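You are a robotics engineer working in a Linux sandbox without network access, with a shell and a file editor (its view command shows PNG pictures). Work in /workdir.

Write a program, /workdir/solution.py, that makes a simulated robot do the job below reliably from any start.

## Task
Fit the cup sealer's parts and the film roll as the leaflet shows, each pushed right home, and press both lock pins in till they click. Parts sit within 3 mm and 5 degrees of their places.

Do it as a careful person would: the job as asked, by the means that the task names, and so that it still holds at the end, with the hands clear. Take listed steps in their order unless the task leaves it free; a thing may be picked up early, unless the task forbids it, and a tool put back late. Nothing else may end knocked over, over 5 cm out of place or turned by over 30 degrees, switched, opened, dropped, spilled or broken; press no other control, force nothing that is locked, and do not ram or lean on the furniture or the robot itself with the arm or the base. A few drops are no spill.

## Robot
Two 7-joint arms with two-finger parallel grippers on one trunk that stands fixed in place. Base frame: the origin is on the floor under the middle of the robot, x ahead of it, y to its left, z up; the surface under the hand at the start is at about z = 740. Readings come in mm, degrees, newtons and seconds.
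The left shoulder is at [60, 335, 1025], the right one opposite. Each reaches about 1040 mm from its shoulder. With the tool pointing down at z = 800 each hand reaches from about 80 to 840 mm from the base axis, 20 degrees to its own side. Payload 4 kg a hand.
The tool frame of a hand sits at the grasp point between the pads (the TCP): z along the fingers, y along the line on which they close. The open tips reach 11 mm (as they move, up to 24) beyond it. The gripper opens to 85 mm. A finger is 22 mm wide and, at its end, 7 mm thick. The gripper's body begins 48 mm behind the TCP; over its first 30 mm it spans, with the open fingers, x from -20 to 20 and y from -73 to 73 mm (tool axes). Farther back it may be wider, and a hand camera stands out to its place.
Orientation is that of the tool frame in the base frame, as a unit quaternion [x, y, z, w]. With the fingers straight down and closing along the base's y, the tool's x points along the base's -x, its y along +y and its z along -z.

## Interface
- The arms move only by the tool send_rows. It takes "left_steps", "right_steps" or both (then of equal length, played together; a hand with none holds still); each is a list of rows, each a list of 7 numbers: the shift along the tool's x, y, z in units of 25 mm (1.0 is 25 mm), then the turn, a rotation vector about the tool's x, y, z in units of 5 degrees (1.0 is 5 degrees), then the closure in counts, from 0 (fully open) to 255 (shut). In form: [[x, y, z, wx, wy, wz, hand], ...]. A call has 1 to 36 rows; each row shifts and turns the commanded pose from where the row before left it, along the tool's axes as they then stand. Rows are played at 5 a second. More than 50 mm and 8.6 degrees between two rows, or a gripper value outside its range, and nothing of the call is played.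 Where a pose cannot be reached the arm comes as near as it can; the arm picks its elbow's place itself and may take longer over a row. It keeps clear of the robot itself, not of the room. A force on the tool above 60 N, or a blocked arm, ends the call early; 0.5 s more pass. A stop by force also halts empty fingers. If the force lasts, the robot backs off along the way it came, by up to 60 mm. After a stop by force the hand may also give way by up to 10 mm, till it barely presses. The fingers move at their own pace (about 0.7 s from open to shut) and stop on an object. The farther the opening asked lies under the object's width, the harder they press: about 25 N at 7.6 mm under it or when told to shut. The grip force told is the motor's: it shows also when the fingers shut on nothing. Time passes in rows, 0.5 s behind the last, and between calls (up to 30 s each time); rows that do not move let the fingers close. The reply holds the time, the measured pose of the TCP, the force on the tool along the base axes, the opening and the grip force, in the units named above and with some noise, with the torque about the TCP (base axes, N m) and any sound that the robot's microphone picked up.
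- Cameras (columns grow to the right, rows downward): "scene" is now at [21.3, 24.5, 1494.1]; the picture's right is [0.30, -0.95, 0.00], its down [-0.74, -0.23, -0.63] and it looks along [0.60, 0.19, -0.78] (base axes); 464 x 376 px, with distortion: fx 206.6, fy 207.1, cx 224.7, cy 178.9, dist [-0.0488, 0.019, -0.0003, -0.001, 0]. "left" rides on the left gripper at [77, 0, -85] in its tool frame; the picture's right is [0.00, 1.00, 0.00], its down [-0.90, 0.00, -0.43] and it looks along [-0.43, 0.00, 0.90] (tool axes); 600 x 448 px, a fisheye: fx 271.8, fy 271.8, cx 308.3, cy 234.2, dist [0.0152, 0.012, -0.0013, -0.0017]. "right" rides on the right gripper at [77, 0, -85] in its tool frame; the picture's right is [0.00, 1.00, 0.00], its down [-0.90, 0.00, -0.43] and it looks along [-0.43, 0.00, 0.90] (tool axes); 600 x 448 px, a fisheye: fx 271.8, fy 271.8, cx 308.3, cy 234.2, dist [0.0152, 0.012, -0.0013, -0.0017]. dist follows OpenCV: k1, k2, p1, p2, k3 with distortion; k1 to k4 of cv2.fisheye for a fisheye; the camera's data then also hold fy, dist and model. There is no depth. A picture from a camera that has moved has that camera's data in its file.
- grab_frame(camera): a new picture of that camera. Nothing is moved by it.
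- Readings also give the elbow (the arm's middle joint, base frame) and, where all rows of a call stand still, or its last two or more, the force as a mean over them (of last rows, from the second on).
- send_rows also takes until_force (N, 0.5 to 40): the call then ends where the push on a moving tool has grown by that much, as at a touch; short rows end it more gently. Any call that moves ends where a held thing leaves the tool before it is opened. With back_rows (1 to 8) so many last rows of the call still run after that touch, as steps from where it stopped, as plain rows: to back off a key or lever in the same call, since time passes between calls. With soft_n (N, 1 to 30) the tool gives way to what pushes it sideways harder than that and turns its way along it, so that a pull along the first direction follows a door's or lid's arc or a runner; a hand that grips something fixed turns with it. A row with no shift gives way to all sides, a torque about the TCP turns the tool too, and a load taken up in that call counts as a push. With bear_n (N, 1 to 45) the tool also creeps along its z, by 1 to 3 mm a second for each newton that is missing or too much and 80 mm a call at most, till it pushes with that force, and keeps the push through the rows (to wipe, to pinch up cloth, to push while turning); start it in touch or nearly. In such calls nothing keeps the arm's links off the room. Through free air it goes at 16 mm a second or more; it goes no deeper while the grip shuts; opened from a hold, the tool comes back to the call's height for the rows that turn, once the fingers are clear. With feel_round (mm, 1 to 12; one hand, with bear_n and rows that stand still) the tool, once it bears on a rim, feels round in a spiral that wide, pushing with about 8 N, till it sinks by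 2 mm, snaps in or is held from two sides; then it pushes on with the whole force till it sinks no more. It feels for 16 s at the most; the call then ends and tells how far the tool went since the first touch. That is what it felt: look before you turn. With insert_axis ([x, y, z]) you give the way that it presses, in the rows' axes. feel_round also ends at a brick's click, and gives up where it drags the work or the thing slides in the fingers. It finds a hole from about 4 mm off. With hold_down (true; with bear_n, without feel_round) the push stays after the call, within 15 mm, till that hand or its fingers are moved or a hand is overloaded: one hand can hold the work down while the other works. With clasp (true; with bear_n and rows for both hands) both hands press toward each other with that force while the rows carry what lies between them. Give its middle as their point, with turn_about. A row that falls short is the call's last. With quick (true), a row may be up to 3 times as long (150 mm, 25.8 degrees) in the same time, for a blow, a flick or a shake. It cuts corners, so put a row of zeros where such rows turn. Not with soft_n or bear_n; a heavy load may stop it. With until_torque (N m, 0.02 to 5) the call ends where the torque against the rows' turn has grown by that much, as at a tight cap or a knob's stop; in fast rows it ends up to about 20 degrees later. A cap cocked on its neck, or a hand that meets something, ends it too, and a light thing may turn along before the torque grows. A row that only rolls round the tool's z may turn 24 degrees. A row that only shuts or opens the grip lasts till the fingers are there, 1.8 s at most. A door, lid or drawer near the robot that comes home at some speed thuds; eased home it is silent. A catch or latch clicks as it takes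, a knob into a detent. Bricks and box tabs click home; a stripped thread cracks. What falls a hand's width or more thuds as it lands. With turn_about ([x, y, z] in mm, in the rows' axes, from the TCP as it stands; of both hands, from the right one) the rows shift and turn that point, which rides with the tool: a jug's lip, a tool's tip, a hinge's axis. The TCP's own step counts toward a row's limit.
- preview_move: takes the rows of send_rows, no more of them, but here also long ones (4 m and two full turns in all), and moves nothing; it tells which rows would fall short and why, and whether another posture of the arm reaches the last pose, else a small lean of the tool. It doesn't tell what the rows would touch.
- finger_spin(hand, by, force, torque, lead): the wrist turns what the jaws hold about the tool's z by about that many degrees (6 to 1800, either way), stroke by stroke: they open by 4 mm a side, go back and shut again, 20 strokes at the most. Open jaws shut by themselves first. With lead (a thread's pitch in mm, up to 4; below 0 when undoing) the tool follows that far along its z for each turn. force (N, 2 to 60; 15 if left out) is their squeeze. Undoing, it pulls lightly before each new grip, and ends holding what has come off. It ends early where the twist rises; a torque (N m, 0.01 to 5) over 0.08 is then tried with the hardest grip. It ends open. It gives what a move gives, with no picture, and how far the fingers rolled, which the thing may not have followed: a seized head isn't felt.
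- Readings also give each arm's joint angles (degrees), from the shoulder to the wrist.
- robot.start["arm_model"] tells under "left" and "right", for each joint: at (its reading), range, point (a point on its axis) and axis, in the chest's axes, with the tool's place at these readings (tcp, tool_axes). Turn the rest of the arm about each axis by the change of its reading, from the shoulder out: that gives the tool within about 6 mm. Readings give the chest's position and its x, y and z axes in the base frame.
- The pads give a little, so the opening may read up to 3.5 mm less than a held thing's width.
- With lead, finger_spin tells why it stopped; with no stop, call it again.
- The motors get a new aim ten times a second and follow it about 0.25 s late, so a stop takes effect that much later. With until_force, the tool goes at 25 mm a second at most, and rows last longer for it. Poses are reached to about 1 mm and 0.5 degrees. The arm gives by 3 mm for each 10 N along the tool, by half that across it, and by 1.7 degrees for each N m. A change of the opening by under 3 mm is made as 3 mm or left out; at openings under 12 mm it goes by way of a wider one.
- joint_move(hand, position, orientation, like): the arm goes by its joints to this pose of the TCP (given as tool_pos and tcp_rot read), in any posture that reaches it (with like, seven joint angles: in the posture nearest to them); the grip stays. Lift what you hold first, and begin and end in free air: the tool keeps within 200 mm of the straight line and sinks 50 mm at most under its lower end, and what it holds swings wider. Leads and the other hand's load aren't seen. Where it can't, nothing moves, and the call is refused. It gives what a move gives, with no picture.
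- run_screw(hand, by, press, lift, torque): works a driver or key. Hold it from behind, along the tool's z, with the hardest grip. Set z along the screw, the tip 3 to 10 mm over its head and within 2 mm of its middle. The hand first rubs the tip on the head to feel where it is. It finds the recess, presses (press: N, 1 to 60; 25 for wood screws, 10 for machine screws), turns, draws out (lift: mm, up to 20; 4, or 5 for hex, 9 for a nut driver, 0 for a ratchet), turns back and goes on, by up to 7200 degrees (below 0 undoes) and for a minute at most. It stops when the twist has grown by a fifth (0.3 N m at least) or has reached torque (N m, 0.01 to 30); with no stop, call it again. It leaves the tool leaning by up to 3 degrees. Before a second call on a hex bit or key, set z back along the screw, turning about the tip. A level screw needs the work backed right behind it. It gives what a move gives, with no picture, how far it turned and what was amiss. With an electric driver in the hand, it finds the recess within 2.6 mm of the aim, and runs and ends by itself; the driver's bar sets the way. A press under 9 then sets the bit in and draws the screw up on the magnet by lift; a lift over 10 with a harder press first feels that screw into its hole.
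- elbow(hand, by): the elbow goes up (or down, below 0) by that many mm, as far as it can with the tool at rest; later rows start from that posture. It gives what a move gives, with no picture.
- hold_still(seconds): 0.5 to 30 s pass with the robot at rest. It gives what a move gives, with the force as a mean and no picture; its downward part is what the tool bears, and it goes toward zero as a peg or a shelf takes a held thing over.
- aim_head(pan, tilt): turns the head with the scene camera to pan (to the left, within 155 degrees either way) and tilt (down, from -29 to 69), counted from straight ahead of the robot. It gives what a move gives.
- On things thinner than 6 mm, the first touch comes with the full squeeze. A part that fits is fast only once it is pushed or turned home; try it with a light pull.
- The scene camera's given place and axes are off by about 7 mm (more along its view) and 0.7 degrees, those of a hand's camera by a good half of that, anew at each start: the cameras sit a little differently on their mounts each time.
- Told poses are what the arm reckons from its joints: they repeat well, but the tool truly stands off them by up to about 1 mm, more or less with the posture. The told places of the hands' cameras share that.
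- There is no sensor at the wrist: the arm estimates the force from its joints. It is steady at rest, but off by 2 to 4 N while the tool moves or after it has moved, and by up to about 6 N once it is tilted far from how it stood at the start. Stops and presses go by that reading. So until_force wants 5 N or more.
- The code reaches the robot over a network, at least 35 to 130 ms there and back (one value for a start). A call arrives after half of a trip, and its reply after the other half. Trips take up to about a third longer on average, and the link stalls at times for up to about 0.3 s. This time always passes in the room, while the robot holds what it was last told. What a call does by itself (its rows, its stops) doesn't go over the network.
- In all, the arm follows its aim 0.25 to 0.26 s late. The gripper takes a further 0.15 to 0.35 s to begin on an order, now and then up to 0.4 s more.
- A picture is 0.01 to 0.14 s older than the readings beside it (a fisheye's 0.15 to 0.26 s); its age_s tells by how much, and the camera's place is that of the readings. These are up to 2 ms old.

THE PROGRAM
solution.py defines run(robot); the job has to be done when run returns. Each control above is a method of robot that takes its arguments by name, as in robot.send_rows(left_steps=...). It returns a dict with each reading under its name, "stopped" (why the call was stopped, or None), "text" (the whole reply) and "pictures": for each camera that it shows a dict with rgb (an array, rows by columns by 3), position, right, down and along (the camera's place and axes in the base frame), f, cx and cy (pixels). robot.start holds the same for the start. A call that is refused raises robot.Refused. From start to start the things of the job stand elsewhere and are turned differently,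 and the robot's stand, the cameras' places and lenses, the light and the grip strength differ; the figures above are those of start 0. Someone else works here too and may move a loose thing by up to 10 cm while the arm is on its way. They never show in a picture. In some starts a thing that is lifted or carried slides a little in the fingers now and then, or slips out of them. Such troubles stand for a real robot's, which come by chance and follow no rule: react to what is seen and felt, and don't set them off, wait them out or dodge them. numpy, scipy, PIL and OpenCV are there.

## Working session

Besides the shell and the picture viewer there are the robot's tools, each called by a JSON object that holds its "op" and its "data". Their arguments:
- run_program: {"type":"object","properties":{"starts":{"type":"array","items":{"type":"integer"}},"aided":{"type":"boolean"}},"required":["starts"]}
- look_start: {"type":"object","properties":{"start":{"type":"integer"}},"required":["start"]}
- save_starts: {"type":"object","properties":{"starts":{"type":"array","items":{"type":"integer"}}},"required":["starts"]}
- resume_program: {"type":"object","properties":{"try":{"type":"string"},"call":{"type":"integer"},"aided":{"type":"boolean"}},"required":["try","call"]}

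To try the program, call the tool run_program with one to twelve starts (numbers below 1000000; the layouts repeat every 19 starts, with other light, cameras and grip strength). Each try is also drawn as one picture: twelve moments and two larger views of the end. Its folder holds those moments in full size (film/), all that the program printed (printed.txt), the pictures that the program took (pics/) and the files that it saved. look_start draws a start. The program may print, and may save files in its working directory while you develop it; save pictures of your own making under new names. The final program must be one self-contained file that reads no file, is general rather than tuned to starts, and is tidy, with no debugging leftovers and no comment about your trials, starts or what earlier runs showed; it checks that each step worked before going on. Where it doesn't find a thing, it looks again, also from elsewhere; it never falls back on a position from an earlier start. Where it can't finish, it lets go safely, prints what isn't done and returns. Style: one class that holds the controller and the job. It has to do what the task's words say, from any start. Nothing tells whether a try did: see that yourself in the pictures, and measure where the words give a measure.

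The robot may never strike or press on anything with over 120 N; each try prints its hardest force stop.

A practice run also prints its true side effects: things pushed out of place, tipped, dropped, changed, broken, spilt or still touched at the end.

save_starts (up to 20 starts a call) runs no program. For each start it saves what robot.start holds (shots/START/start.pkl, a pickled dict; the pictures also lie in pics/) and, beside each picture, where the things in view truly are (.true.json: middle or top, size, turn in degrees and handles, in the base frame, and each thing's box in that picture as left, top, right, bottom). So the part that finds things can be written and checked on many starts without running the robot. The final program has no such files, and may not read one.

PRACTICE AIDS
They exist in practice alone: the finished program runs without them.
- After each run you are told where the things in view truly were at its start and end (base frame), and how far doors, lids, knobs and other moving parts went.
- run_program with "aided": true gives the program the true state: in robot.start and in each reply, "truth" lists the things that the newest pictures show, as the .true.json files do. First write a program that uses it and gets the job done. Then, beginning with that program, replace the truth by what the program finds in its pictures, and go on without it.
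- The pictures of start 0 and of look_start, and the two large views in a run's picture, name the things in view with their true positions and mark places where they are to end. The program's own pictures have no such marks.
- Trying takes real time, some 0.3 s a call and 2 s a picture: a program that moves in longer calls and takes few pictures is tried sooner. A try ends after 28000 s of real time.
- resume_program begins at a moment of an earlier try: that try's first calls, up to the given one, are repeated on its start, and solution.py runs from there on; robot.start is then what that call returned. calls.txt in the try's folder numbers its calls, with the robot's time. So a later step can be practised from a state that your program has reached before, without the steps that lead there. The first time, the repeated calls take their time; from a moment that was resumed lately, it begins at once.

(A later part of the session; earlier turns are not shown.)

```bash
cd /workdir; ls; ls dev; wc -l dev/*.py
```

```text
dev
pics
runs
shots
solution.py
start0
S1.pkl
ba.py
ba1.pkl
base.py
d1.py
d_common.py
diag.py
diag2.py
dv.py
e1.py
e2.py
e3.py
fake.py
feas.py
kin0.py
m1.py
m2.py
m3.py
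m4.py
m5.py
mk.sh
mont.py
off.py
p1_geom.py
p2_vis.py
p3_models.py
p4_job.py
rect.py
t_det.py
tri.py
    49 dev/ba.py
    75 dev/base.py
    20 dev/d1.py
    80 dev/d_common.py
    12 dev/diag.py
    16 dev/diag2.py
    50 dev/dv.py
    18 dev/e1.py
    45 dev/e2.py
    81 dev/e3.py
    57 dev/fake.py
    32 dev/feas.py
    31 dev/kin0.py
    16 dev/m1.py
    26 dev/m2.py
    16 dev/m3.py
    11 dev/m4.py
    11 dev/m5.py
    14 dev/mont.py
    32 dev/off.py
   284 dev/p1_geom.py
   274 dev/p2_vis.py
   131 dev/p3_models.py
   457 dev/p4_job.py
    25 dev/rect.py
    10 dev/t_det.py
    29 dev/tri.py
  1902 total
```

```bash
cd /workdir/dev; cat p1_geom.py
```

```text
"""Assembles the cup sealer as its leaflet shows: pan, ring, rollers, reel, spool and lock pins."""
from collections import namedtuple
from types import SimpleNamespace

import cv2
import numpy as np
from scipy import ndimage
from scipy.spatial.transform import Rotation

X, Y, Z = np.eye(3)
HANDS = ("left", "right")


# ---------------------------------------------------------------- poses (4 x 4, mm and degrees)

def unit(v):
    v = np.asarray(v, float)
    return v / np.maximum(np.linalg.norm(v, axis=-1, keepdims=True), 1e-12)


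def pose(at=(0, 0, 0), axes=None):
    T = np.eye(4)
    T[:3, 3] = at
    if axes is not None:
        T[:3, :3] = axes
    return T


def shift(x=0.0, y=0.0, z=0.0):
    return pose((x, y, z))


def turn(axis, degrees):
    return pose(axes=Rotation.from_rotvec(np.radians(degrees) * np.asarray(axis, float)).as_matrix())


def aimed(at, z, x):
    """The pose at a point with its z along z and its x as near to x as can be."""
    z = unit(z)
    x = unit(x - z * np.dot(x, z))
    return pose(at, np.column_stack([x, np.cross(z, x), z]))


def twist(v):
    """The pose of a shift v[:3] and a rotation vector v[3:]."""
    return pose(v[:3], Rotation.from_rotvec(v[3:6], degrees=True).as_matrix())


def untwist(T):
    return np.r_[T[:3, 3], Rotation.from_matrix(T[:3, :3]).as_rotvec(degrees=True)]


def inverse(T):
    return pose(-T[:3, 3] @ T[:3, :3], T[:3, :3].T)


def carry(T, points):
    return np.asarray(points, float) @ T[:3, :3].T + T[:3, 3]


def angle(a, b):
    return np.degrees(np.arccos(np.clip(np.dot(unit(a), unit(b)), -1, 1)))


def heading(degrees, rise=0.0):
    a, e = np.radians([degrees, rise])
    return np.array([np.cos(a) * np.cos(e), np.sin(a) * np.cos(e), np.sin(e)])


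def line(A, B, step, turn_step=8.0):
    """Evenly spaced poses from A (left out) to B."""
    v = untwist(inverse(A) @ B)
    n = int(np.ceil(max(np.linalg.norm(v[:3]) / step, np.linalg.norm(v[3:]) / turn_step, 1)))
    return [A @ twist(v * i / n) for i in range(1, n + 1)]


# ---------------------------------------------------------------- solids

# A box (axis None) or a tube along an axis. Its tint is the mix of colours by which its outline is sought,
# blunt the radius of a box's edges, and creases tells whether the rims of a tube's ends show against itself.
Solid = namedtuple("Solid", "middle half axis bore tint blunt creases")
RED, BLUE, YELLOW, ORANGE = (1, -0.5, -0.5), (-0.8, -0.2, 1), (0.5, 0.5, -1), (1, 0, -1)
DARK, PALE, ANY = (-0.33, -0.33, -0.33), (-0.6, 0.6, 0.6), (0, 0, 0)


def box(x, y, z, tint=None, blunt=0.0):
    ends = np.array([x, y, z], float)
    return Solid(ends.mean(1), np.abs(ends[:, 1] - ends[:, 0]) / 2, None, 0.0, tint, blunt, False)


def tube(radius, span, bore=0.0, tint=None, axis=2, at=(0, 0, 0), creases=False):
    middle, half = np.array(at, float), np.full(3, float(radius))
    middle[axis], half[axis] = np.mean(span), abs(span[1] - span[0]) / 2
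    return Solid(middle, half, axis, bore, tint, 0.0, creases)


def depth_outside(solid, points):
    """Signed distance of points from a solid."""
    d = np.abs(points - solid.middle)
    if solid.axis is None:
        d = d - solid.half
    else:
        a, b, c = solid.axis, (solid.axis + 1) % 3, (solid.axis + 2) % 3
        r = np.hypot(d[:, b], d[:, c])
        across = np.maximum(r - solid.half[b], solid.bore - r) if solid.bore else r - solid.half[b]
        d = np.column_stack([across, d[:, a] - solid.half[a]])
    return np.linalg.norm(np.maximum(d, 0), axis=1) + np.minimum(d.max(1), 0)


def clearance(balls, bodies, cap=40.0):
    """For sets of balls (n, m, 4), each set's least distance from the bodies [(solids, pose)], up to cap."""
    flat = balls.reshape(-1, 4)
    gap = np.full(len(flat), cap)
    reach = flat[:, 3:] + cap
    for solids, T in bodies:
        local = (flat[:, :3] - T[:3, 3]) @ T[:3, :3]
        low = np.min([s.middle - s.half for s in solids], 0)
        high = np.max([s.middle + s.half for s in solids], 0)
        near = np.flatnonzero((np.abs(local - (low + high) / 2) < (high - low) / 2 + reach).all(1))
        local, radius, least = local[near], flat[near, 3], gap[near]
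        for solid in solids if len(near) else ():
            least = np.minimum(least, depth_outside(solid, local) - radius)
        gap[near] = least
    return gap.reshape(balls.shape[:2]).min(1)


def chain(a, b, radius, spacing=None):
    """A row of balls from a to b."""
    a, b = np.asarray(a, float), np.asarray(b, float)
    n = int(np.ceil(np.linalg.norm(b - a) / (spacing or 1.2 * radius))) + 1
    return np.column_stack([np.linspace(a, b, n), np.full(n, radius)])


def balls_of(solids):
    """Balls that stand for the outlines of solids."""
    out = []
    for s in solids:
        if s.axis is None:
            for a in range(3):
                for i, j in ((1, 1), (1, -1), (-1, 1), (-1, -1)):
                    corner = np.roll([1, i, j], a) * s.half
                    out.append(chain(s.middle + corner, s.middle + corner * np.roll([-1, 1, 1], a), 0.5, 20))
        elif s.half[:2].min() < 25 and s.half[2] > s.half[0]:
            end = Z * (s.half[2] - s.half[0] * 0.7)
            out.append(chain(s.middle - end, s.middle + end, s.half[0]))
        else:
            around = np.linspace(0, 360, int(s.half[0] / 3) + 6, endpoint=False)
            for spoke in (heading(a) * s.half[0] for a in around):
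                out.append(chain(s.middle + spoke - Z * s.half[2], s.middle + spoke + Z * s.half[2], 0.5, 25))
    return np.vstack(out)


def carry_balls(T, balls):
    """Balls (m, 4) at each of the poses T (n, 4, 4)."""
    at = balls[:, :3] @ T[:, :3, :3].transpose(0, 2, 1) + T[:, None, :3, 3]
    return np.concatenate([at, np.broadcast_to(balls[:, 3:], at.shape[:2] + (1,))], 2)


# ---------------------------------------------------------------- the hand

CAMERA_MOUNT = aimed((77, 0, -85), (-0.4305, 0, 0.9026), Y)


def finger_tip(opening):
    """How far the tips reach beyond the TCP."""
    return np.sqrt(57.5 ** 2 - (opening / 2 - 5.7) ** 2) - 33.0


def finger_balls(opening):
    """Both fingers with their links, in the tool frame."""
    w, tip = opening / 2, finger_tip(opening)
    swing = 0.8 * (1 - opening / 85.4)
    knuckle = (30.6 + 32.1 * np.cos(swing - 0.19), -83.5 + 32.1 * np.sin(swing - 0.19))
    half = [chain((x, w + 3.3, tip - 3.3), (x, w + 3.3, tip - 36), 3.4, 7) for x in (-7.8, 0, 7.8)]
    for side in (-1, 1):
        half += [chain((side * 4, w + 9, tip - 12), (side * 4, w + 9, tip - 38), 4.6, 9),
                 chain((side * 7, w + 9, tip - 44), (side * 7, w + 17, tip - 47), 6.5, 9),
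                 chain((side * 12.5, w + 4, tip - 47), (side * 12.5, 13.2, -77.5), 7, 12),
                 chain((side * 10, w + 25.5, tip - 52), (side * 10, *knuckle), 7.5, 12)]
    half = np.vstack(half + [chain((0, *knuckle), (0, 36, -85), 10, 14)])
    return np.vstack([half, half * (1, -1, 1, 1)])


PALM_BALLS = np.vstack([chain((0, -12, -66), (0, 12, -66), 17, 12), chain((0, -20, -85), (0, 20, -85), 22, 20)])
WRIST_BALLS = np.vstack([chain((0, 0, -122), (0, 0, -160), 41, 20), chain((45, 0, -118), (82, 0, -99), 19),
                         chain((58, -32, -156), (58, 32, -156), 20)]
                        + [chain((-41, y, -93), (-41, y, -110), 14) for y in (-10, 10)])
BODY_BALLS = np.vstack([PALM_BALLS, WRIST_BALLS])


def hand_balls(opening):
    return np.vstack([finger_balls(opening), BODY_BALLS])


# ---------------------------------------------------------------- the arms

Arm = namedtuple("Arm", "points axes tool limits")  # joints' points and axes and the tool, all at zero readings


def joint_frames(arm, q):
    """For postures q (n, 7): the joints' points and axes (n, 7, 3) and the tool's poses."""
    q = np.radians(np.atleast_2d(q))
    R, t = np.broadcast_to(np.eye(3), (len(q), 3, 3)), np.zeros((len(q), 3))
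    points, axes = [], []
    for i, (point, axis) in enumerate(zip(arm.points, arm.axes)):
        points.append(R @ point + t)
        axes.append(R @ axis)
        K = np.cross(np.eye(3), axis)
        R = R @ (np.eye(3) + np.sin(q[:, i, None, None]) * K + (1 - np.cos(q[:, i, None, None])) * (K @ K))
        t = points[-1] - R @ point
    T = np.zeros((len(q), 4, 4))
    T[:, :3, :3], T[:, :3, 3], T[:, 3, 3] = R, t, 1
    return np.stack(points, 1), np.stack(axes, 1), T @ arm.tool


def arm_from(model, chest):
    read = Arm(carry(chest, model["point"]), unit(model["axis"]) @ chest[:3, :3].T,
               chest @ pose(model["tcp"], Rotation.from_matrix(np.transpose(model["tool_axes"])).as_matrix()),
               np.array(model["range"], float))
    points, axes, tool = joint_frames(read, -np.array(model["at"]))
    return Arm(points[0], axes[0], tool[0], read.limits)


def follow(arm, q, goals, rounds=2):
    """Brings postures to poses by the least joint motion, as the robot does; also gives what is left over."""
    for i in range(rounds + 1):
        points, axes, T = joint_frames(arm, q)
        swing = np.cross(T[:, :3, :3], goals[..., :3, :3], axis=-2).sum(-1) / 2
        miss = np.concatenate([goals[..., :3, 3] - T[:, :3, 3], 300 * swing], 1)
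        if i == rounds:
            return q, np.linalg.norm(miss, axis=1)
        J = np.concatenate([np.cross(axes, T[:, None, :3, 3] - points), 300 * axes], 2)
        step = J @ np.linalg.solve(J.transpose(0, 2, 1) @ J + 40 * np.eye(6), miss[..., None])
        q = q + np.degrees(step[..., 0])


def postures(arm, goals, swivels=np.arange(-100, 101, 20)):
    """Many postures for each of the poses: the index of each one's pose, and its joint angles."""
    def about(axis, t):
        return Rotation.from_rotvec(t[:, None] * axis).as_matrix()

    upper, fore = (np.linalg.norm(arm.points[i + 2] - arm.points[i]) for i in (1, 3))
    index = np.repeat(np.arange(len(goals)), len(swivels))
    G, swivel = np.asarray(goals)[index], np.radians(np.tile(swivels, len(goals)))[:, None]
    wrist = G[:, :3, 3] - G[:, :3, 2] * np.linalg.norm(arm.tool[:3, 3] - arm.points[5]) - arm.points[1]
    span = np.clip(np.linalg.norm(wrist, axis=1, keepdims=True), upper - fore + 1, upper + fore - 1)
    n = unit(wrist)
    up = unit(Z - n * n[:, 2:])
    along = (span ** 2 + upper ** 2 - fore ** 2) / (2 * span)
    elbow = n * along + np.sqrt(upper ** 2 - along ** 2) * (np.cos(swivel) * up + np.sin(swivel) * np.cross(n, up))
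    t = [np.arctan2(elbow[:, 1], elbow[:, 0]), np.arccos(elbow[:, 2] / upper)]
    R = about(Z, t[0]) @ about(Y, t[1])
    f = np.einsum("nij,ni->nj", R, unit(n * span - elbow))
    t += [np.arctan2(f[:, 1], f[:, 0]), np.arccos(np.clip(f[:, 2], -1, 1))]
    M = (R @ about(Z, t[2]) @ about(Y, t[3])).transpose(0, 2, 1) @ G[:, :3, :3] @ arm.tool[:3, :3].T
    t += [np.arctan2(M[:, 1, 2], M[:, 0, 2]), np.arccos(np.clip(M[:, 2, 2], -1, 1)), np.arctan2(M[:, 2, 1], -M[:, 2, 0])]
    q = np.degrees(np.column_stack(t)) * np.sign(arm.axes @ (Y + Z))
    q, left_over = follow(arm, q, G, 4)
    q, index = q[left_over < 1], index[left_over < 1]
    for first in (0, 4):
        twin = q.copy()
        twin[:, first:first + 3] = q[:, first:first + 3] * (1, -1, 1) + (180, 0, 180)
        q, index = np.vstack([q, twin]), np.r_[index, index]
    q = (q + 180) % 360 - 180
    keep = (slack(arm, q) > 0) & (np.abs(q[:, 0]) < 125)
    return index[keep], q[keep]


JOINT_RESERVE = np.array([25, 15, 25, 4, 25, 6, 25])


def slack(arm, q):
    """Degrees that postures have left before a joint comes too near its limit."""
    return (np.minimum(q - arm.limits[:, 0], arm.limits[:, 1] - q) - JOINT_RESERVE).min(-1)


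def link_balls(points):
    """The upper arm, forearm and wrist of postures, from their joints' points."""
    out = []
    for a, b, shares, radius in ((1, 3, np.linspace(0.3, 1, 8), 54), (3, 5, np.linspace(0.14, 1, 8), 49),
                                 (5, 6, np.linspace(0.25, 0.9, 4), 45)):
        at = points[:, a, None] + shares[:, None] * (points[:, b] - points[:, a])[:, None]
        out.append(np.concatenate([at, np.full(at.shape[:2] + (1,), radius)], 2))
    return np.concatenate(out, 1)
```

```bash
cd /workdir/dev; cat p2_vis.py
```

```text
# ---------------------------------------------------------------- cameras and outline fitting

# A picture with the camera's told pose and its lens; balls stand for the parts of the robot that may block it.
View = namedtuple("View", "camera rgb pose focal middle dist fisheye balls")


def view_of(camera, picture, balls):
    axes = Rotation.from_matrix(np.column_stack([picture[k] for k in ("right", "down", "along")])).as_matrix()
    rgb = np.asarray(picture["rgb"], np.float32)
    grey = rgb.mean(2)
    neutral = rgb[(grey > np.percentile(grey, 40)) & (np.ptp(rgb, axis=2) < 0.35 * grey + 1)]
    cast = np.median(neutral / (neutral.mean(1, keepdims=True) + 1e-3), 0) if len(neutral) > 100 else 1
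    return View(camera, (rgb / cast).astype(np.float32), pose(picture["position"], axes),
                np.array([picture["f"], picture.get("fy", picture["f"])]), np.array([picture["cx"], picture["cy"]]),
                np.array(picture["dist"], float), picture["model"] == "fisheye", balls)


def bend(view, t):
    """The lens's radial stretch at an angle (fisheye) or a tangent t from its axis."""
    k = view.dist if view.fisheye else (view.dist[0], view.dist[1], view.dist[4], 0)
    t = t * t
    return 1 + t * (k[0] + t * (k[1] + t * (k[2] + t * k[3])))


def project(view, points):
    """Pixels of points in the camera's frame."""
    r = np.hypot(points[..., 0], points[..., 1]) + 1e-9
    t = np.minimum(np.arctan2(r, points[..., 2]), 1.4)
    t = t if view.fisheye else np.tan(t)
    return points[..., :2] * (t * bend(view, t) / r)[..., None] * view.focal + view.middle


def rays(view, pixels):
    """Directions of pixels in the camera's frame."""
    flat = (np.asarray(pixels, float) - view.middle) / view.focal
    t = r = np.linalg.norm(flat, axis=-1, keepdims=True) + 1e-9
    for _ in range(8):
        t = r / bend(view, t)
    t = t if view.fisheye else np.arctan(t)
    return np.concatenate([flat / r * np.sin(t), np.cos(t)], -1)


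def in_picture(view, pixels, border=4):
    size = np.array(view.rgb.shape[1::-1])
    inside = ((pixels > border) & (pixels < size - 1 - border)).all(-1)
    if view.fisheye:
        inside &= np.linalg.norm((pixels - view.middle) / view.focal, axis=-1) < 1.08 - border / view.focal[0]
    return inside


def sample(image, pixels):
    flat = pixels.reshape(-1, pixels.shape[-2], 2).astype(np.float32)
    got = cv2.remap(image, flat, None, cv2.INTER_LINEAR, borderMode=cv2.BORDER_REPLICATE)
    return got.reshape(pixels.shape[:-1] + image.shape[2:])


def blocked(solids, eye, points):
    """Which points the solids hide from the eye."""
    way = points - eye
    way = np.where(np.abs(way) < 1e-9, 1e-9, way)
    hit = np.zeros(len(points), bool)
    for s in solids:
        start = eye - s.middle
        t0, t1 = (-s.half - start) / way, (s.half - start) / way
        enter, leave = np.maximum(np.minimum(t0, t1).max(1), 0), np.minimum(np.maximum(t0, t1).min(1), 1)
        i = np.flatnonzero(enter < leave)
        if s.axis is None or not len(i):
            hit[i] = True
            continue
        flat = [(s.axis + 1) % 3, (s.axis + 2) % 3]
        o, d = start[flat], way[i][:, flat]
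        dd = (d * d).sum(1)
        nearest = -(d @ o) / dd
        off = o @ o - nearest ** 2 * dd
        outer, inner = (np.sqrt(np.maximum(r * r - off, 0) / dd) for r in (s.half[flat[0]], s.bore))
        enter, leave = np.maximum(enter[i], nearest - outer), np.minimum(leave[i], nearest + outer)
        hit[i] |= (enter < leave) & ((enter < nearest - inner) | (leave > nearest + inner))
    return hit


def behind_balls(balls, eye, points):
    way = points - eye
    length = np.linalg.norm(way, axis=1, keepdims=True)
    to = balls[:, :3] - eye
    along = np.clip(way / length @ to.T, 0, length)
    return ((to * to).sum(1) - 2 * along * (way / length @ to.T) + along ** 2 < balls[:, 3] ** 2).any(1)


def solid_outline(s, eye, spacing):
    """Stretches of a solid's outline as the eye sees it: points, tangents, outward ways, and if it is a crease."""
    def spread(half):
        n = int(2 * half / spacing)
        return ((np.arange(n) + 0.5) / max(n, 1) * 2 - 1)[:, None] * half

    axes, to_eye = np.eye(3), eye - s.middle
    if s.axis is None:
        facing = np.sign(to_eye) * (np.abs(to_eye) > s.half - s.blunt)
        for a, i, j in ((a, i, j) for a in range(3) for i in (-1, 1) for j in (-1, 1)):
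            b, c = (a + 1) % 3, (a + 2) % 3
            if (facing[b] == i) != (facing[c] == j):
                corner = (axes[b] * i + axes[c] * j) * (s.half - s.blunt)
                out = unit(np.cross(axes[a], to_eye - corner))
                out = out * np.sign(out @ (axes[b] * i + axes[c] * j))
                yield corner + out * s.blunt + spread(s.half[a] - s.blunt - 1) * axes[a], axes[a], out, False
        return
    axis, radius = axes[s.axis], s.half[(s.axis + 1) % 3]
    across = to_eye - axis * to_eye[s.axis] + 1e-6 * axes[(s.axis + 1) % 3]
    u, v = unit(across), np.cross(axis, unit(across))
    for r, side in ((radius, 1), (s.bore, -1))[:1 + (s.bore > 0)]:
        around = spread(np.pi * r) / r
        spoke = np.cos(around) * u + np.sin(around) * v
        for end in (-1, 1):
            at = spoke * r + axis * end * s.half[s.axis]
            wall, cap = side * ((to_eye - at) * spoke).sum(1) > 0, end * to_eye[s.axis] > s.half[s.axis]
            out = unit(np.cross(np.cross(axis, spoke), to_eye - at))
            out = out * np.sign((out * (side * spoke + end * axis)).sum(1, keepdims=True))
            for keep, crease in ((wall != cap, side < 0), (wall & cap & s.creases, True)):
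                if s.creases or not crease or s.tint == PALE:
                    yield at[keep], np.cross(axis, spoke[keep]), out[keep], crease and s.tint != PALE
    share = radius / np.linalg.norm(across)
    for side in (-1, 1) if share < 1 else ():
        out = share * u + side * np.sqrt(1 - share ** 2) * v
        yield out * radius + spread(s.half[s.axis]) * axis, axis, out, False


def outline(view, eye_pose, solids, T, others=(), spacing=5.0):
    """The visible outline of a body at the pose T, about every so many pixels.

    Gives the points in the body's frame, their pixels, their outward ways in the picture, tints and solids."""
    into_eye = inverse(eye_pose) @ T
    eye = inverse(into_eye)[:3, 3]
    parts = []
    for i, s in enumerate(solids):
        step = max(spacing * np.linalg.norm(eye - s.middle) / view.focal[0], 1.0)
        for at, tangent, out, crease in solid_outline(s, eye, step) if s.tint else ():
            parts.append(np.hstack([np.broadcast_to(c, (len(at), np.shape(c)[-1]))
                                    for c in (at + s.middle, tangent, out, ANY if crease else s.tint, [i])]))
    rows = np.vstack(parts + [np.zeros((0, 13))])
    rows = rows[in_picture(view, project(view, carry(into_eye, rows[:, :3])))]
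    rows = rows[~blocked(solids, eye, rows[:, :3] + 0.6 * rows[:, 6:9] + 0.6 * unit(eye - rows[:, :3]))]
    for other, place in others:
        local = inverse(place) @ T
        near = rows[:, :3] + 4 * unit(eye - rows[:, :3])
        rows = rows[~blocked(other, carry(local, eye), carry(local, near))]
    rows = rows[~behind_balls(view.balls, view.pose[:3, 3], carry(view.pose @ into_eye, rows[:, :3]))]
    pixels, along, out = (project(view, carry(into_eye, rows[:, :3] + 0.2 * d)) for d in (0, rows[:, 3:6], rows[:, 6:9]))
    normal = unit((along - pixels)[:, ::-1] * (1, -1))
    normal *= np.sign((normal * (out - pixels)).sum(1, keepdims=True))
    return rows[:, :3], pixels, normal, rows[:, 9:12], rows[:, 12].astype(int)


def edge_offsets(view, pixels, normal, tint, reach):
    """How far along its normal the edge of each outline point lies in the picture, and how clear it is."""
    if not len(pixels):
        return np.zeros(0), np.zeros(0)
    steps = np.arange(-np.ceil(reach) - 2, np.ceil(reach) + 2.1, 0.5)
    spots = pixels[:, None] + steps[:, None] * normal[:, None]
    profile = np.mean([sample(view.rgb, spots + side * normal[:, None, ::-1] * (1, -1)) for side in (-1.5, 0, 1.5)], 0)
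    profile = (profile / 255) ** 1.8  # lenses blur the light itself, so edges are placed in linear light
    slope = -2 * ndimage.gaussian_filter1d(profile, 1.6, axis=1, order=1, mode="nearest")
    score = np.where(tint.any(1)[:, None], (slope * tint[:, None]).sum(2), np.linalg.norm(slope, axis=2) * 0.6)
    light = ndimage.uniform_filter1d(profile.mean(2), 9, axis=1, mode="nearest") + 0.03
    before, at, after = score[:, :-2], score[:, 1:-1], score[:, 2:]
    clear = at / light[:, 1:-1]
    peaks = (at >= before) & (at > after) & (np.abs(steps[1:-1]) <= reach)
    worth = np.where(peaks, np.sqrt(np.maximum(clear, 0)) * np.exp(-0.7 * (steps[1:-1] / reach) ** 2), 0)
    row, best = np.arange(len(pixels)), worth.argmax(1)
    before, at, after = before[row, best], at[row, best], after[row, best]
    offset = steps[1:-1][best] + 0.25 * (before - after) / np.minimum(before - 2 * at + after, -1e-9)
    return offset, np.where(worth[row, best] > 0, np.clip((clear[row, best] - 0.022) / 0.045, 0, 1), 0)


# One body in one picture: place(x) gives the poses of the camera and of the body for the unknowns x.
Sight = namedtuple("Sight", "view solids place others")
Fit = namedtuple("Fit", "x spread shares counts")


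def fit_outlines(sights, sigma, reaches=(10, 6, 3, 2), start=None):
    """Finds the unknowns, expected within sigma of zero, that lay the outlines on the pictures' edges.

    Also gives their covariance, and for each sight the share and the number of outline points that lie well."""
    sigma = np.asarray(sigma, float)
    x = np.zeros(len(sigma)) if start is None else np.array(start, float)
    for reach in reaches:
        found = []
        for s in sights:
            points, pixels, normal, tint, _ = outline(s.view, s.place(x)[0], s.solids, s.place(x)[1], s.others)
            offset, clear = edge_offsets(s.view, pixels, normal, tint, reach)
            found.append((points, pixels + offset[:, None] * normal, normal, clear))

        def misses(v):
            return np.concatenate([((project(s.view, carry(inverse(eye) @ T, points)) - goal) * normal).sum(1)
                                   for s, (points, goal, normal, _) in zip(sights, found) for eye, T in [s.place(v)]])

        miss, clear = misses(x), np.concatenate([f[3] for f in found])
        J = np.column_stack([(misses(x + d) - miss) / 0.01 for d in 0.01 * np.eye(len(x))])
        step = np.zeros(len(x))
        for scale in np.geomspace(reach / 2, max(reach / 8, 0.4), 8):
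            weight = clear / (1 + ((miss + J @ step) / scale) ** 2) ** 2 / max(scale, 1.0) ** 2
            normal_matrix = J.T @ (J * weight[:, None]) + np.diag(sigma ** -2)
            step = -np.linalg.solve(normal_matrix, J.T @ (weight * miss) + x / sigma ** 2)
        x = x + step
    good = np.split((np.abs(miss + J @ step) < 1.0) & (clear > 0.3), np.cumsum([len(f[0]) for f in found])[:-1])
    return Fit(x, np.linalg.inv(normal_matrix), np.array([g.mean() if len(g) else 0 for g in good]),
               np.array([g.sum() for g in good]))


# ---------------------------------------------------------------- searching the table

HUES = {RED: (0, 14), ORANGE: (22, 12), YELLOW: (48, 13), BLUE: (225, 25)}


def colour_mask(view, tint):
    """Where the picture shows a tint, or nearly."""
    hue, saturation, value = cv2.split(cv2.cvtColor(cv2.GaussianBlur(view.rgb, (0, 0), 0.7), cv2.COLOR_RGB2HSV))
    if tint == DARK:
        mask = value < 0.55 * np.percentile(value, 85)
    else:
        mask = (np.abs((hue - HUES[tint][0] + 180) % 360 - 180) < HUES[tint][1]) & (saturation > 0.3) & (value > 25)
    return cv2.dilate(mask.astype(np.float32), np.ones((5, 5)))


def edge_field(view, tint, blur):
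    """The ways out of a tint across the picture's edges, as pairs of numbers; for ANY with their angles doubled."""
    smooth = cv2.GaussianBlur(view.rgb, (0, 0), 0.8)
    down, right = np.gradient(smooth, axis=(0, 1))
    slope = (right + 1j * down) / (cv2.blur(smooth.mean(2), (7, 7)) + 25)[..., None]
    way = -slope @ np.array(tint) if any(tint) else (slope ** 2).mean(2)
    size = np.abs(way) if any(tint) else np.sqrt(np.abs(way))
    way = way / (np.abs(way) + 1e-12) * np.clip((size - 0.008) / 0.025, 0, 1)
    return cv2.GaussianBlur(np.dstack([way.real, way.imag]).astype(np.float32), (0, 0), blur)


def scan(views, eyes, solids, attitudes, places, step):
    """Tries a body in each attitude at the places (n, 3), a grid of that step; gives its likely poses, best first."""
    tinted = [s for s in solids if s.tint in HUES or s.tint == DARK]
    masks = [colour_mask(view, tinted[0].tint) if tinted else None for view in views]
    into_eyes = [inverse(eye) for eye in eyes]
    fields = [{tint: edge_field(view, tint, max(0.5 * step * view.focal[0] / (eye[2, 3] - places[0, 2]), 0.8))
               for tint in {s.tint for s in solids if s.tint} | {ANY}} for view, eye in zip(views, eyes)]
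    found = []
    for attitude in attitudes:
        spots = places
        if tinted:
            marks = carry(attitude, [s.middle + 0.7 * s.half * X * (s.bore > 0) for s in tinted if s.tint == tinted[0].tint])
            shown = sum(sample(mask, project(view, carry(into_eye, places[:, None] + marks))).mean(1) > 0.5
                        for view, into_eye, mask in zip(views, into_eyes, masks))
            spots = places[shown >= min(2, len(views))]
        cells, member = np.unique(np.round(spots[:, :2] / (25 * step)), axis=0, return_inverse=True)
        for near in (spots[member.ravel() == i] for i in range(len(cells))):
            middle, scores = near.mean(0), [np.zeros(len(near))]
            for view, eye, into_eye, field in zip(views, eyes, into_eyes, fields):
                T = pose(middle) @ attitude
                points, _, normal, tints, _ = outline(view._replace(balls=view.balls[:0]), eye, solids, T, (), 3.0)
                if len(points) < 8:
                    continue
                few = np.linspace(0, len(points) - 1, min(len(points), 70)).astype(int)
                pixels = project(view, carry(into_eye, near[:, None] + carry(attitude, points[few])))
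                score = np.zeros(len(near))
                for tint, image in field.items():
                    own = (tints[few] == tint).all(1)
                    way = (normal[few][own] @ (1, 1j)) ** (1 if any(tint) else 2)
                    if own.any():
                        score += (sample(image, pixels[:, own]) * np.column_stack([way.real, way.imag])).sum((1, 2))
                scores.append(score / len(few))
            total = np.sum(scores, 0) / max(len(scores) - 1, min(2, len(views)))
            found += [(total[i], pose(near[i]) @ attitude) for i in np.argsort(-total)[:2]]
    return [T for _, T in sorted(found, key=lambda entry: -entry[0])]


def grid(x, y, z, step):
    return np.array([(a, b, z) for a in np.arange(*x, step) for b in np.arange(*y, step)])
```

```bash
cd /workdir/dev; cat p3_models.py
```

```text
# ---------------------------------------------------------------- the sealer and its parts

# The sealer's frame: on the table under its middle, x to the right as seen from its front, y to its back.
SPINDLE_X, SPINDLE_Z, SPINDLE_TIP, COLLAR_Y, PIN_Y = 118.0, 240.0, -58.0, 120.0, -40.0
AXLE_X, AXLE_Z, AXLE_TIP, PLATE_Y = 82.0, 156.0, -20.0, 126.0
HOLDER_Y, HOLDER_Z, BASE_Z, STOP_Y = -72.0, 138.0, 16.0, -14.0
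SEALER = [
    box((-110, 110), (-140, 140), (4.7, BASE_Z), RED, 2), box((-110, 110), (-140, 140), (0, 4)),
    box((-150, 150), (PLATE_Y, 140), (141, 280), RED, 2), box((-100.5, 100.5), (PLATE_Y, 140), (BASE_Z, 141), RED, 2),
    box((-51.8, 51.8), (5.7, 124.5), (185.8, 300), RED, 3), box((-43.3, 43.3), (5.3, 5.5), (194.7, 290.7), PALE),
    tube(65.9, (128, HOLDER_Z), 50, PALE, at=(0, HOLDER_Y, 0)), box((-66, 66), (-21, PLATE_Y), (128, HOLDER_Z)),
    box((-65, 65), (-2, PLATE_Y), (BASE_Z, 128)), tube(46, (174, 186), at=(0, 64, 0)),
    tube(13, (-8, 5), axis=1, at=(-10, 0, 240)), box((-14, 14), (65, 108), (300, 315)),
    box((-7, 7), (35, 75), (315, 355)), box((-13, 13), (-8, 48), (335, 398)),
    box((-57, 57), (STOP_Y, -10), (23, 24), PALE),
] + [solid for side in (-1, 1) for solid in (
    tube(7.9, (SPINDLE_TIP + 3, COLLAR_Y), 0, ANY, 1, (side * SPINDLE_X, 0, SPINDLE_Z)),
    tube(18, (COLLAR_Y, PLATE_Y), 0, (-1, 0.5, 0.2), 1, (side * SPINDLE_X, 0, SPINDLE_Z)),
    tube(3.9, (AXLE_TIP + 2.5, PLATE_Y), 0, ANY, 1, (side * AXLE_X, 0, AXLE_Z)),
    box((side * 57.5, side * 61.5), (-132, -2), (23, 24), PALE),
    box((side * 50, side * 66), (-58, -21), (128, HOLDER_Z)))]

# A part's frame: under its middle as it stands upright; the pan's handle is at -y, the inner disc has ribs along x.
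PARTS = {
    "pan": [box((-55.8, 55.8), (-38, 74), (0, 18), DARK, 2), box((-19.7, 19.7), (-74, -38), (4, 17), DARK, 1)],
    "ring": [tube(48.5, (0, 10), 45), tube(58, (10, 14), 46, ANY, creases=True), tube(50, (14, 22), 45, ANY, creases=True)],
    "roller": [tube(8.9, (0, 135), 5, ANY, creases=True)],
    "inner disc": [tube(57.8, (0, 5), 8.5, DARK), tube(14, (74.8, 75), 8.5, ANY, creases=True), tube(14, (5, 75), 8.5),
                   tube(36.5, (5, 63), 14), tube(29, (63, 74), 14)],
    "roll": [tube(47.8, (0, 130), 41, ANY), tube(40.8, (129.8, 130.1), 37.8, ANY, creases=True),
             tube(41, (0, 129.8), 37.8)],
    "outer disc": [tube(58, (26, 31), 8.5, BLUE), tube(13, (31, 43), 8.5, BLUE, creases=True), tube(36.5, (0, 26), 8.5)],
    "spool": [tube(40, (0, 4.8), 8.5, YELLOW), tube(22, (4.8, 137), 8.5, YELLOW),
              tube(13, (137, 153), 8.5, YELLOW, creases=True)],
    "pin": [tube(2.4, (0, 19), 0, ANY), tube(4.2, (19, 30), 0, ANY), tube(8, (30, 45), 0, ORANGE)],
}

# The leaflet's steps: the part, its place in the sealer's frame, the offsets from there by which it comes
# (the last lies straight before its place), how far it slides on what takes it, and how far short of its
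# place it may be let go, to be pushed from there.
Step = namedtuple("Step", "name kind home way_in travel shorts")


def on_shaft(name, kind, x, y, z, tip, shorts=(0,)):
    return Step(name, kind, shift(x, y, z) @ turn(X, 90), [(0, tip - y - 35, 0), (0, tip - y - 7, 0)], y - tip, shorts)


STEPS = [
    Step("drip pan", "pan", shift(0, STOP_Y - 74.3, BASE_Z), [(0, -150, 40), (0, -60, 12), (0, -25, 8), (0, -25, 0)], 10, (0,)),
    Step("cup ring", "ring", shift(0, HOLDER_Y, HOLDER_Z - 10), [(0, -45, 45), (0, 0, 35), (0, 0, 17)], 10, (0,)),
    on_shaft("left guide roller", "roller", -AXLE_X, PLATE_Y, AXLE_Z, AXLE_TIP),
    on_shaft("right guide roller", "roller", AXLE_X, PLATE_Y, AXLE_Z, AXLE_TIP),
    on_shaft("inner reel disc", "inner disc", -SPINDLE_X, COLLAR_Y, SPINDLE_Z, SPINDLE_TIP, (0, 45, 90)),
    on_shaft("film roll", "roll", -SPINDLE_X, COLLAR_Y - 5, SPINDLE_Z, SPINDLE_TIP, (0, 25)),
    on_shaft("outer reel disc", "outer disc", -SPINDLE_X, COLLAR_Y - 109, SPINDLE_Z, SPINDLE_TIP),
    on_shaft("take-up spool", "spool", SPINDLE_X, COLLAR_Y, SPINDLE_Z, SPINDLE_TIP, (0, 40)),
] + [Step(name, "pin", shift(x, PIN_Y, SPINDLE_Z + 8 - 19), [(0, -25, 60), (0, 0, 40), (0, 0, 25)], 19, (0,))
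     for name, x in (("left lock pin", -SPINDLE_X), ("right lock pin", SPINDLE_X))]

# The tool's pose in a part's frame, the part's width there, the opening to come with, and how little it is liked.
Grasp = namedtuple("Grasp", "pose width opening cost")


def grasps_at(place, span, width, margin, tilts, deep=24):
    """Grasps along the y of a place, the pads' tips covering a span of its z; tilts maps leans to their costs."""
    pad = np.array([(x, 0, finger_tip(width) - d) for x in np.linspace(-11, 11, 12) for d in np.linspace(0, deep, 13)])
    found = []
    for tilt, cost in tilts.items():
        for flip in (0, 180):
            lean = turn(Y, tilt) @ turn(X, 180) @ turn(Z, flip)
            x, _, z = carry(lean, pad).T
            lift = span[0] - z.min()
            found.append(Grasp(place @ shift(-x[z + lift <= span[1]].mean(), 0, lift) @ lean, width, width + margin, cost))
    return found


def rib_pinch(tilts):
    """Grasps on the inner disc's rib, the pads clear of its hub."""
    found = grasps_at(pose(), (46, 70), 4, 16, tilts)
    corners = np.array([(x, 0, finger_tip(4)) for x in (-11, 11)])
    return [g._replace(pose=shift(16.5 - carry(g.pose, corners)[:, 0].min()) @ g.pose) for g in found]


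GRASPS = {
    "pan": grasps_at(shift(y=-58) @ turn(Z, -90), (2.5, 17), 40, 20, {12: 5, 18: 0, 25: 0, 35: 0, 45: 10}),
    "ring": grasps_at(shift(y=47.5), (15, 22), 5, 18, {0: 0, 12: 10, -12: 10}),
    "roller": grasps_at(pose(), (113, 135), 17.7, 18, {20: 0, 30: 0, 40: 0, 65: 10}, 20),
    "inner disc": rib_pinch({15: 5, 30: 0, 45: 0, 60: 10}) + grasps_at(pose(), (34, 63), 75, 10, {60: 15, 75: 15}),
    "roll": grasps_at(shift(y=42.5), (100, 130), 10, 24, {t: abs(t) / 3 for t in (-35, -25, -15, 15, 25, 35)}, 37),
    "outer disc": grasps_at(pose(), (32, 43), 26, 20, {0: 0, 15: 3, 30: 10, 45: 25}),
    "spool": grasps_at(pose(), (100, 135), 44, 22, {30: 10, 45: 0, 60: 0, 75: 10}, 30),
    "pin": grasps_at(pose(), (30, 45), 16, 20, {0: 0, 15: 0, 30: 5, 45: 15})
    + grasps_at(pose(), (29, 45), 16, 14, {60: 30, 75: 40, 90: 50}, 10),
}
SPINS = {kind: range(0, 360, {"pan": 360, "inner disc": 60}.get(kind, 20)) for kind in PARTS}


def pushes_at(place, top, opening, tilts):
    """Like grasps, but with the tips, which stay at that opening, set on the face at the top of a place's z."""
    return grasps_at(place, (top, top + 1), opening, 0, {tilt: abs(tilt) / 3 for tilt in tilts})


PUSHES = {
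    "pan": pushes_at(shift(z=11) @ turn(Z, 90) @ turn(Y, -90), 73.7, 0, (-45, -55, -65)),
    "ring": pushes_at(shift(y=47.5), 22, 0, (0, 15, -15)),
    "roller": pushes_at(pose(), 135, 10.5, (15, 25, 35, 45)),
    "inner disc": pushes_at(pose(), 75, 19.5, (20, 35, 50, 65)),
    "roll": pushes_at(shift(y=43), 130, 0, (-50, -35, -20, 20, 35, 50)),
    "outer disc": pushes_at(shift(x=30), 31, 0, (0, 15, 30, 45)),
    "spool": pushes_at(pose(), 153, 19.5, (0, 15, 30, 45)),
    "pin": pushes_at(pose(), 45, 0, (0, 12, 25)),
}

# The leaflet's frame: the middle of its foot, y along the foot, z up along its face.
LEAFLET = [box((0, 2), (-212, 212), (0, 305), ANY), box((2, 25), (-212, 212), (0, 305))]
LEAFLET_LEAN = 27.0

# The wide open fingers in the tool's frame: their pads show how a hand's camera sits.
OPEN_FINGERS = [solid for side in (-1, 1) for solid in (
    box((-9.15, 10.1), (side * 41.9, side * 50.15), (-28, 8.95), DARK), box((-8, 8), (side * 49, side * 56), (-30, 2)),
    box((-19, 19), (side * 35, side * 75), (-60, -30)))]


def lowest(kind, T):
    """The height of a part's lowest point."""
    balls = balls_of(PARTS[kind])
    flat = abs(T[2, 2]) > 0.9
    return min(carry(T, [s.middle + side * s.half[2] * Z for s in PARTS[kind] for side in (-1, 1)])[:, 2]) if flat \
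        else min(carry(T, balls[:, :3])[:, 2] - balls[:, 3])
```

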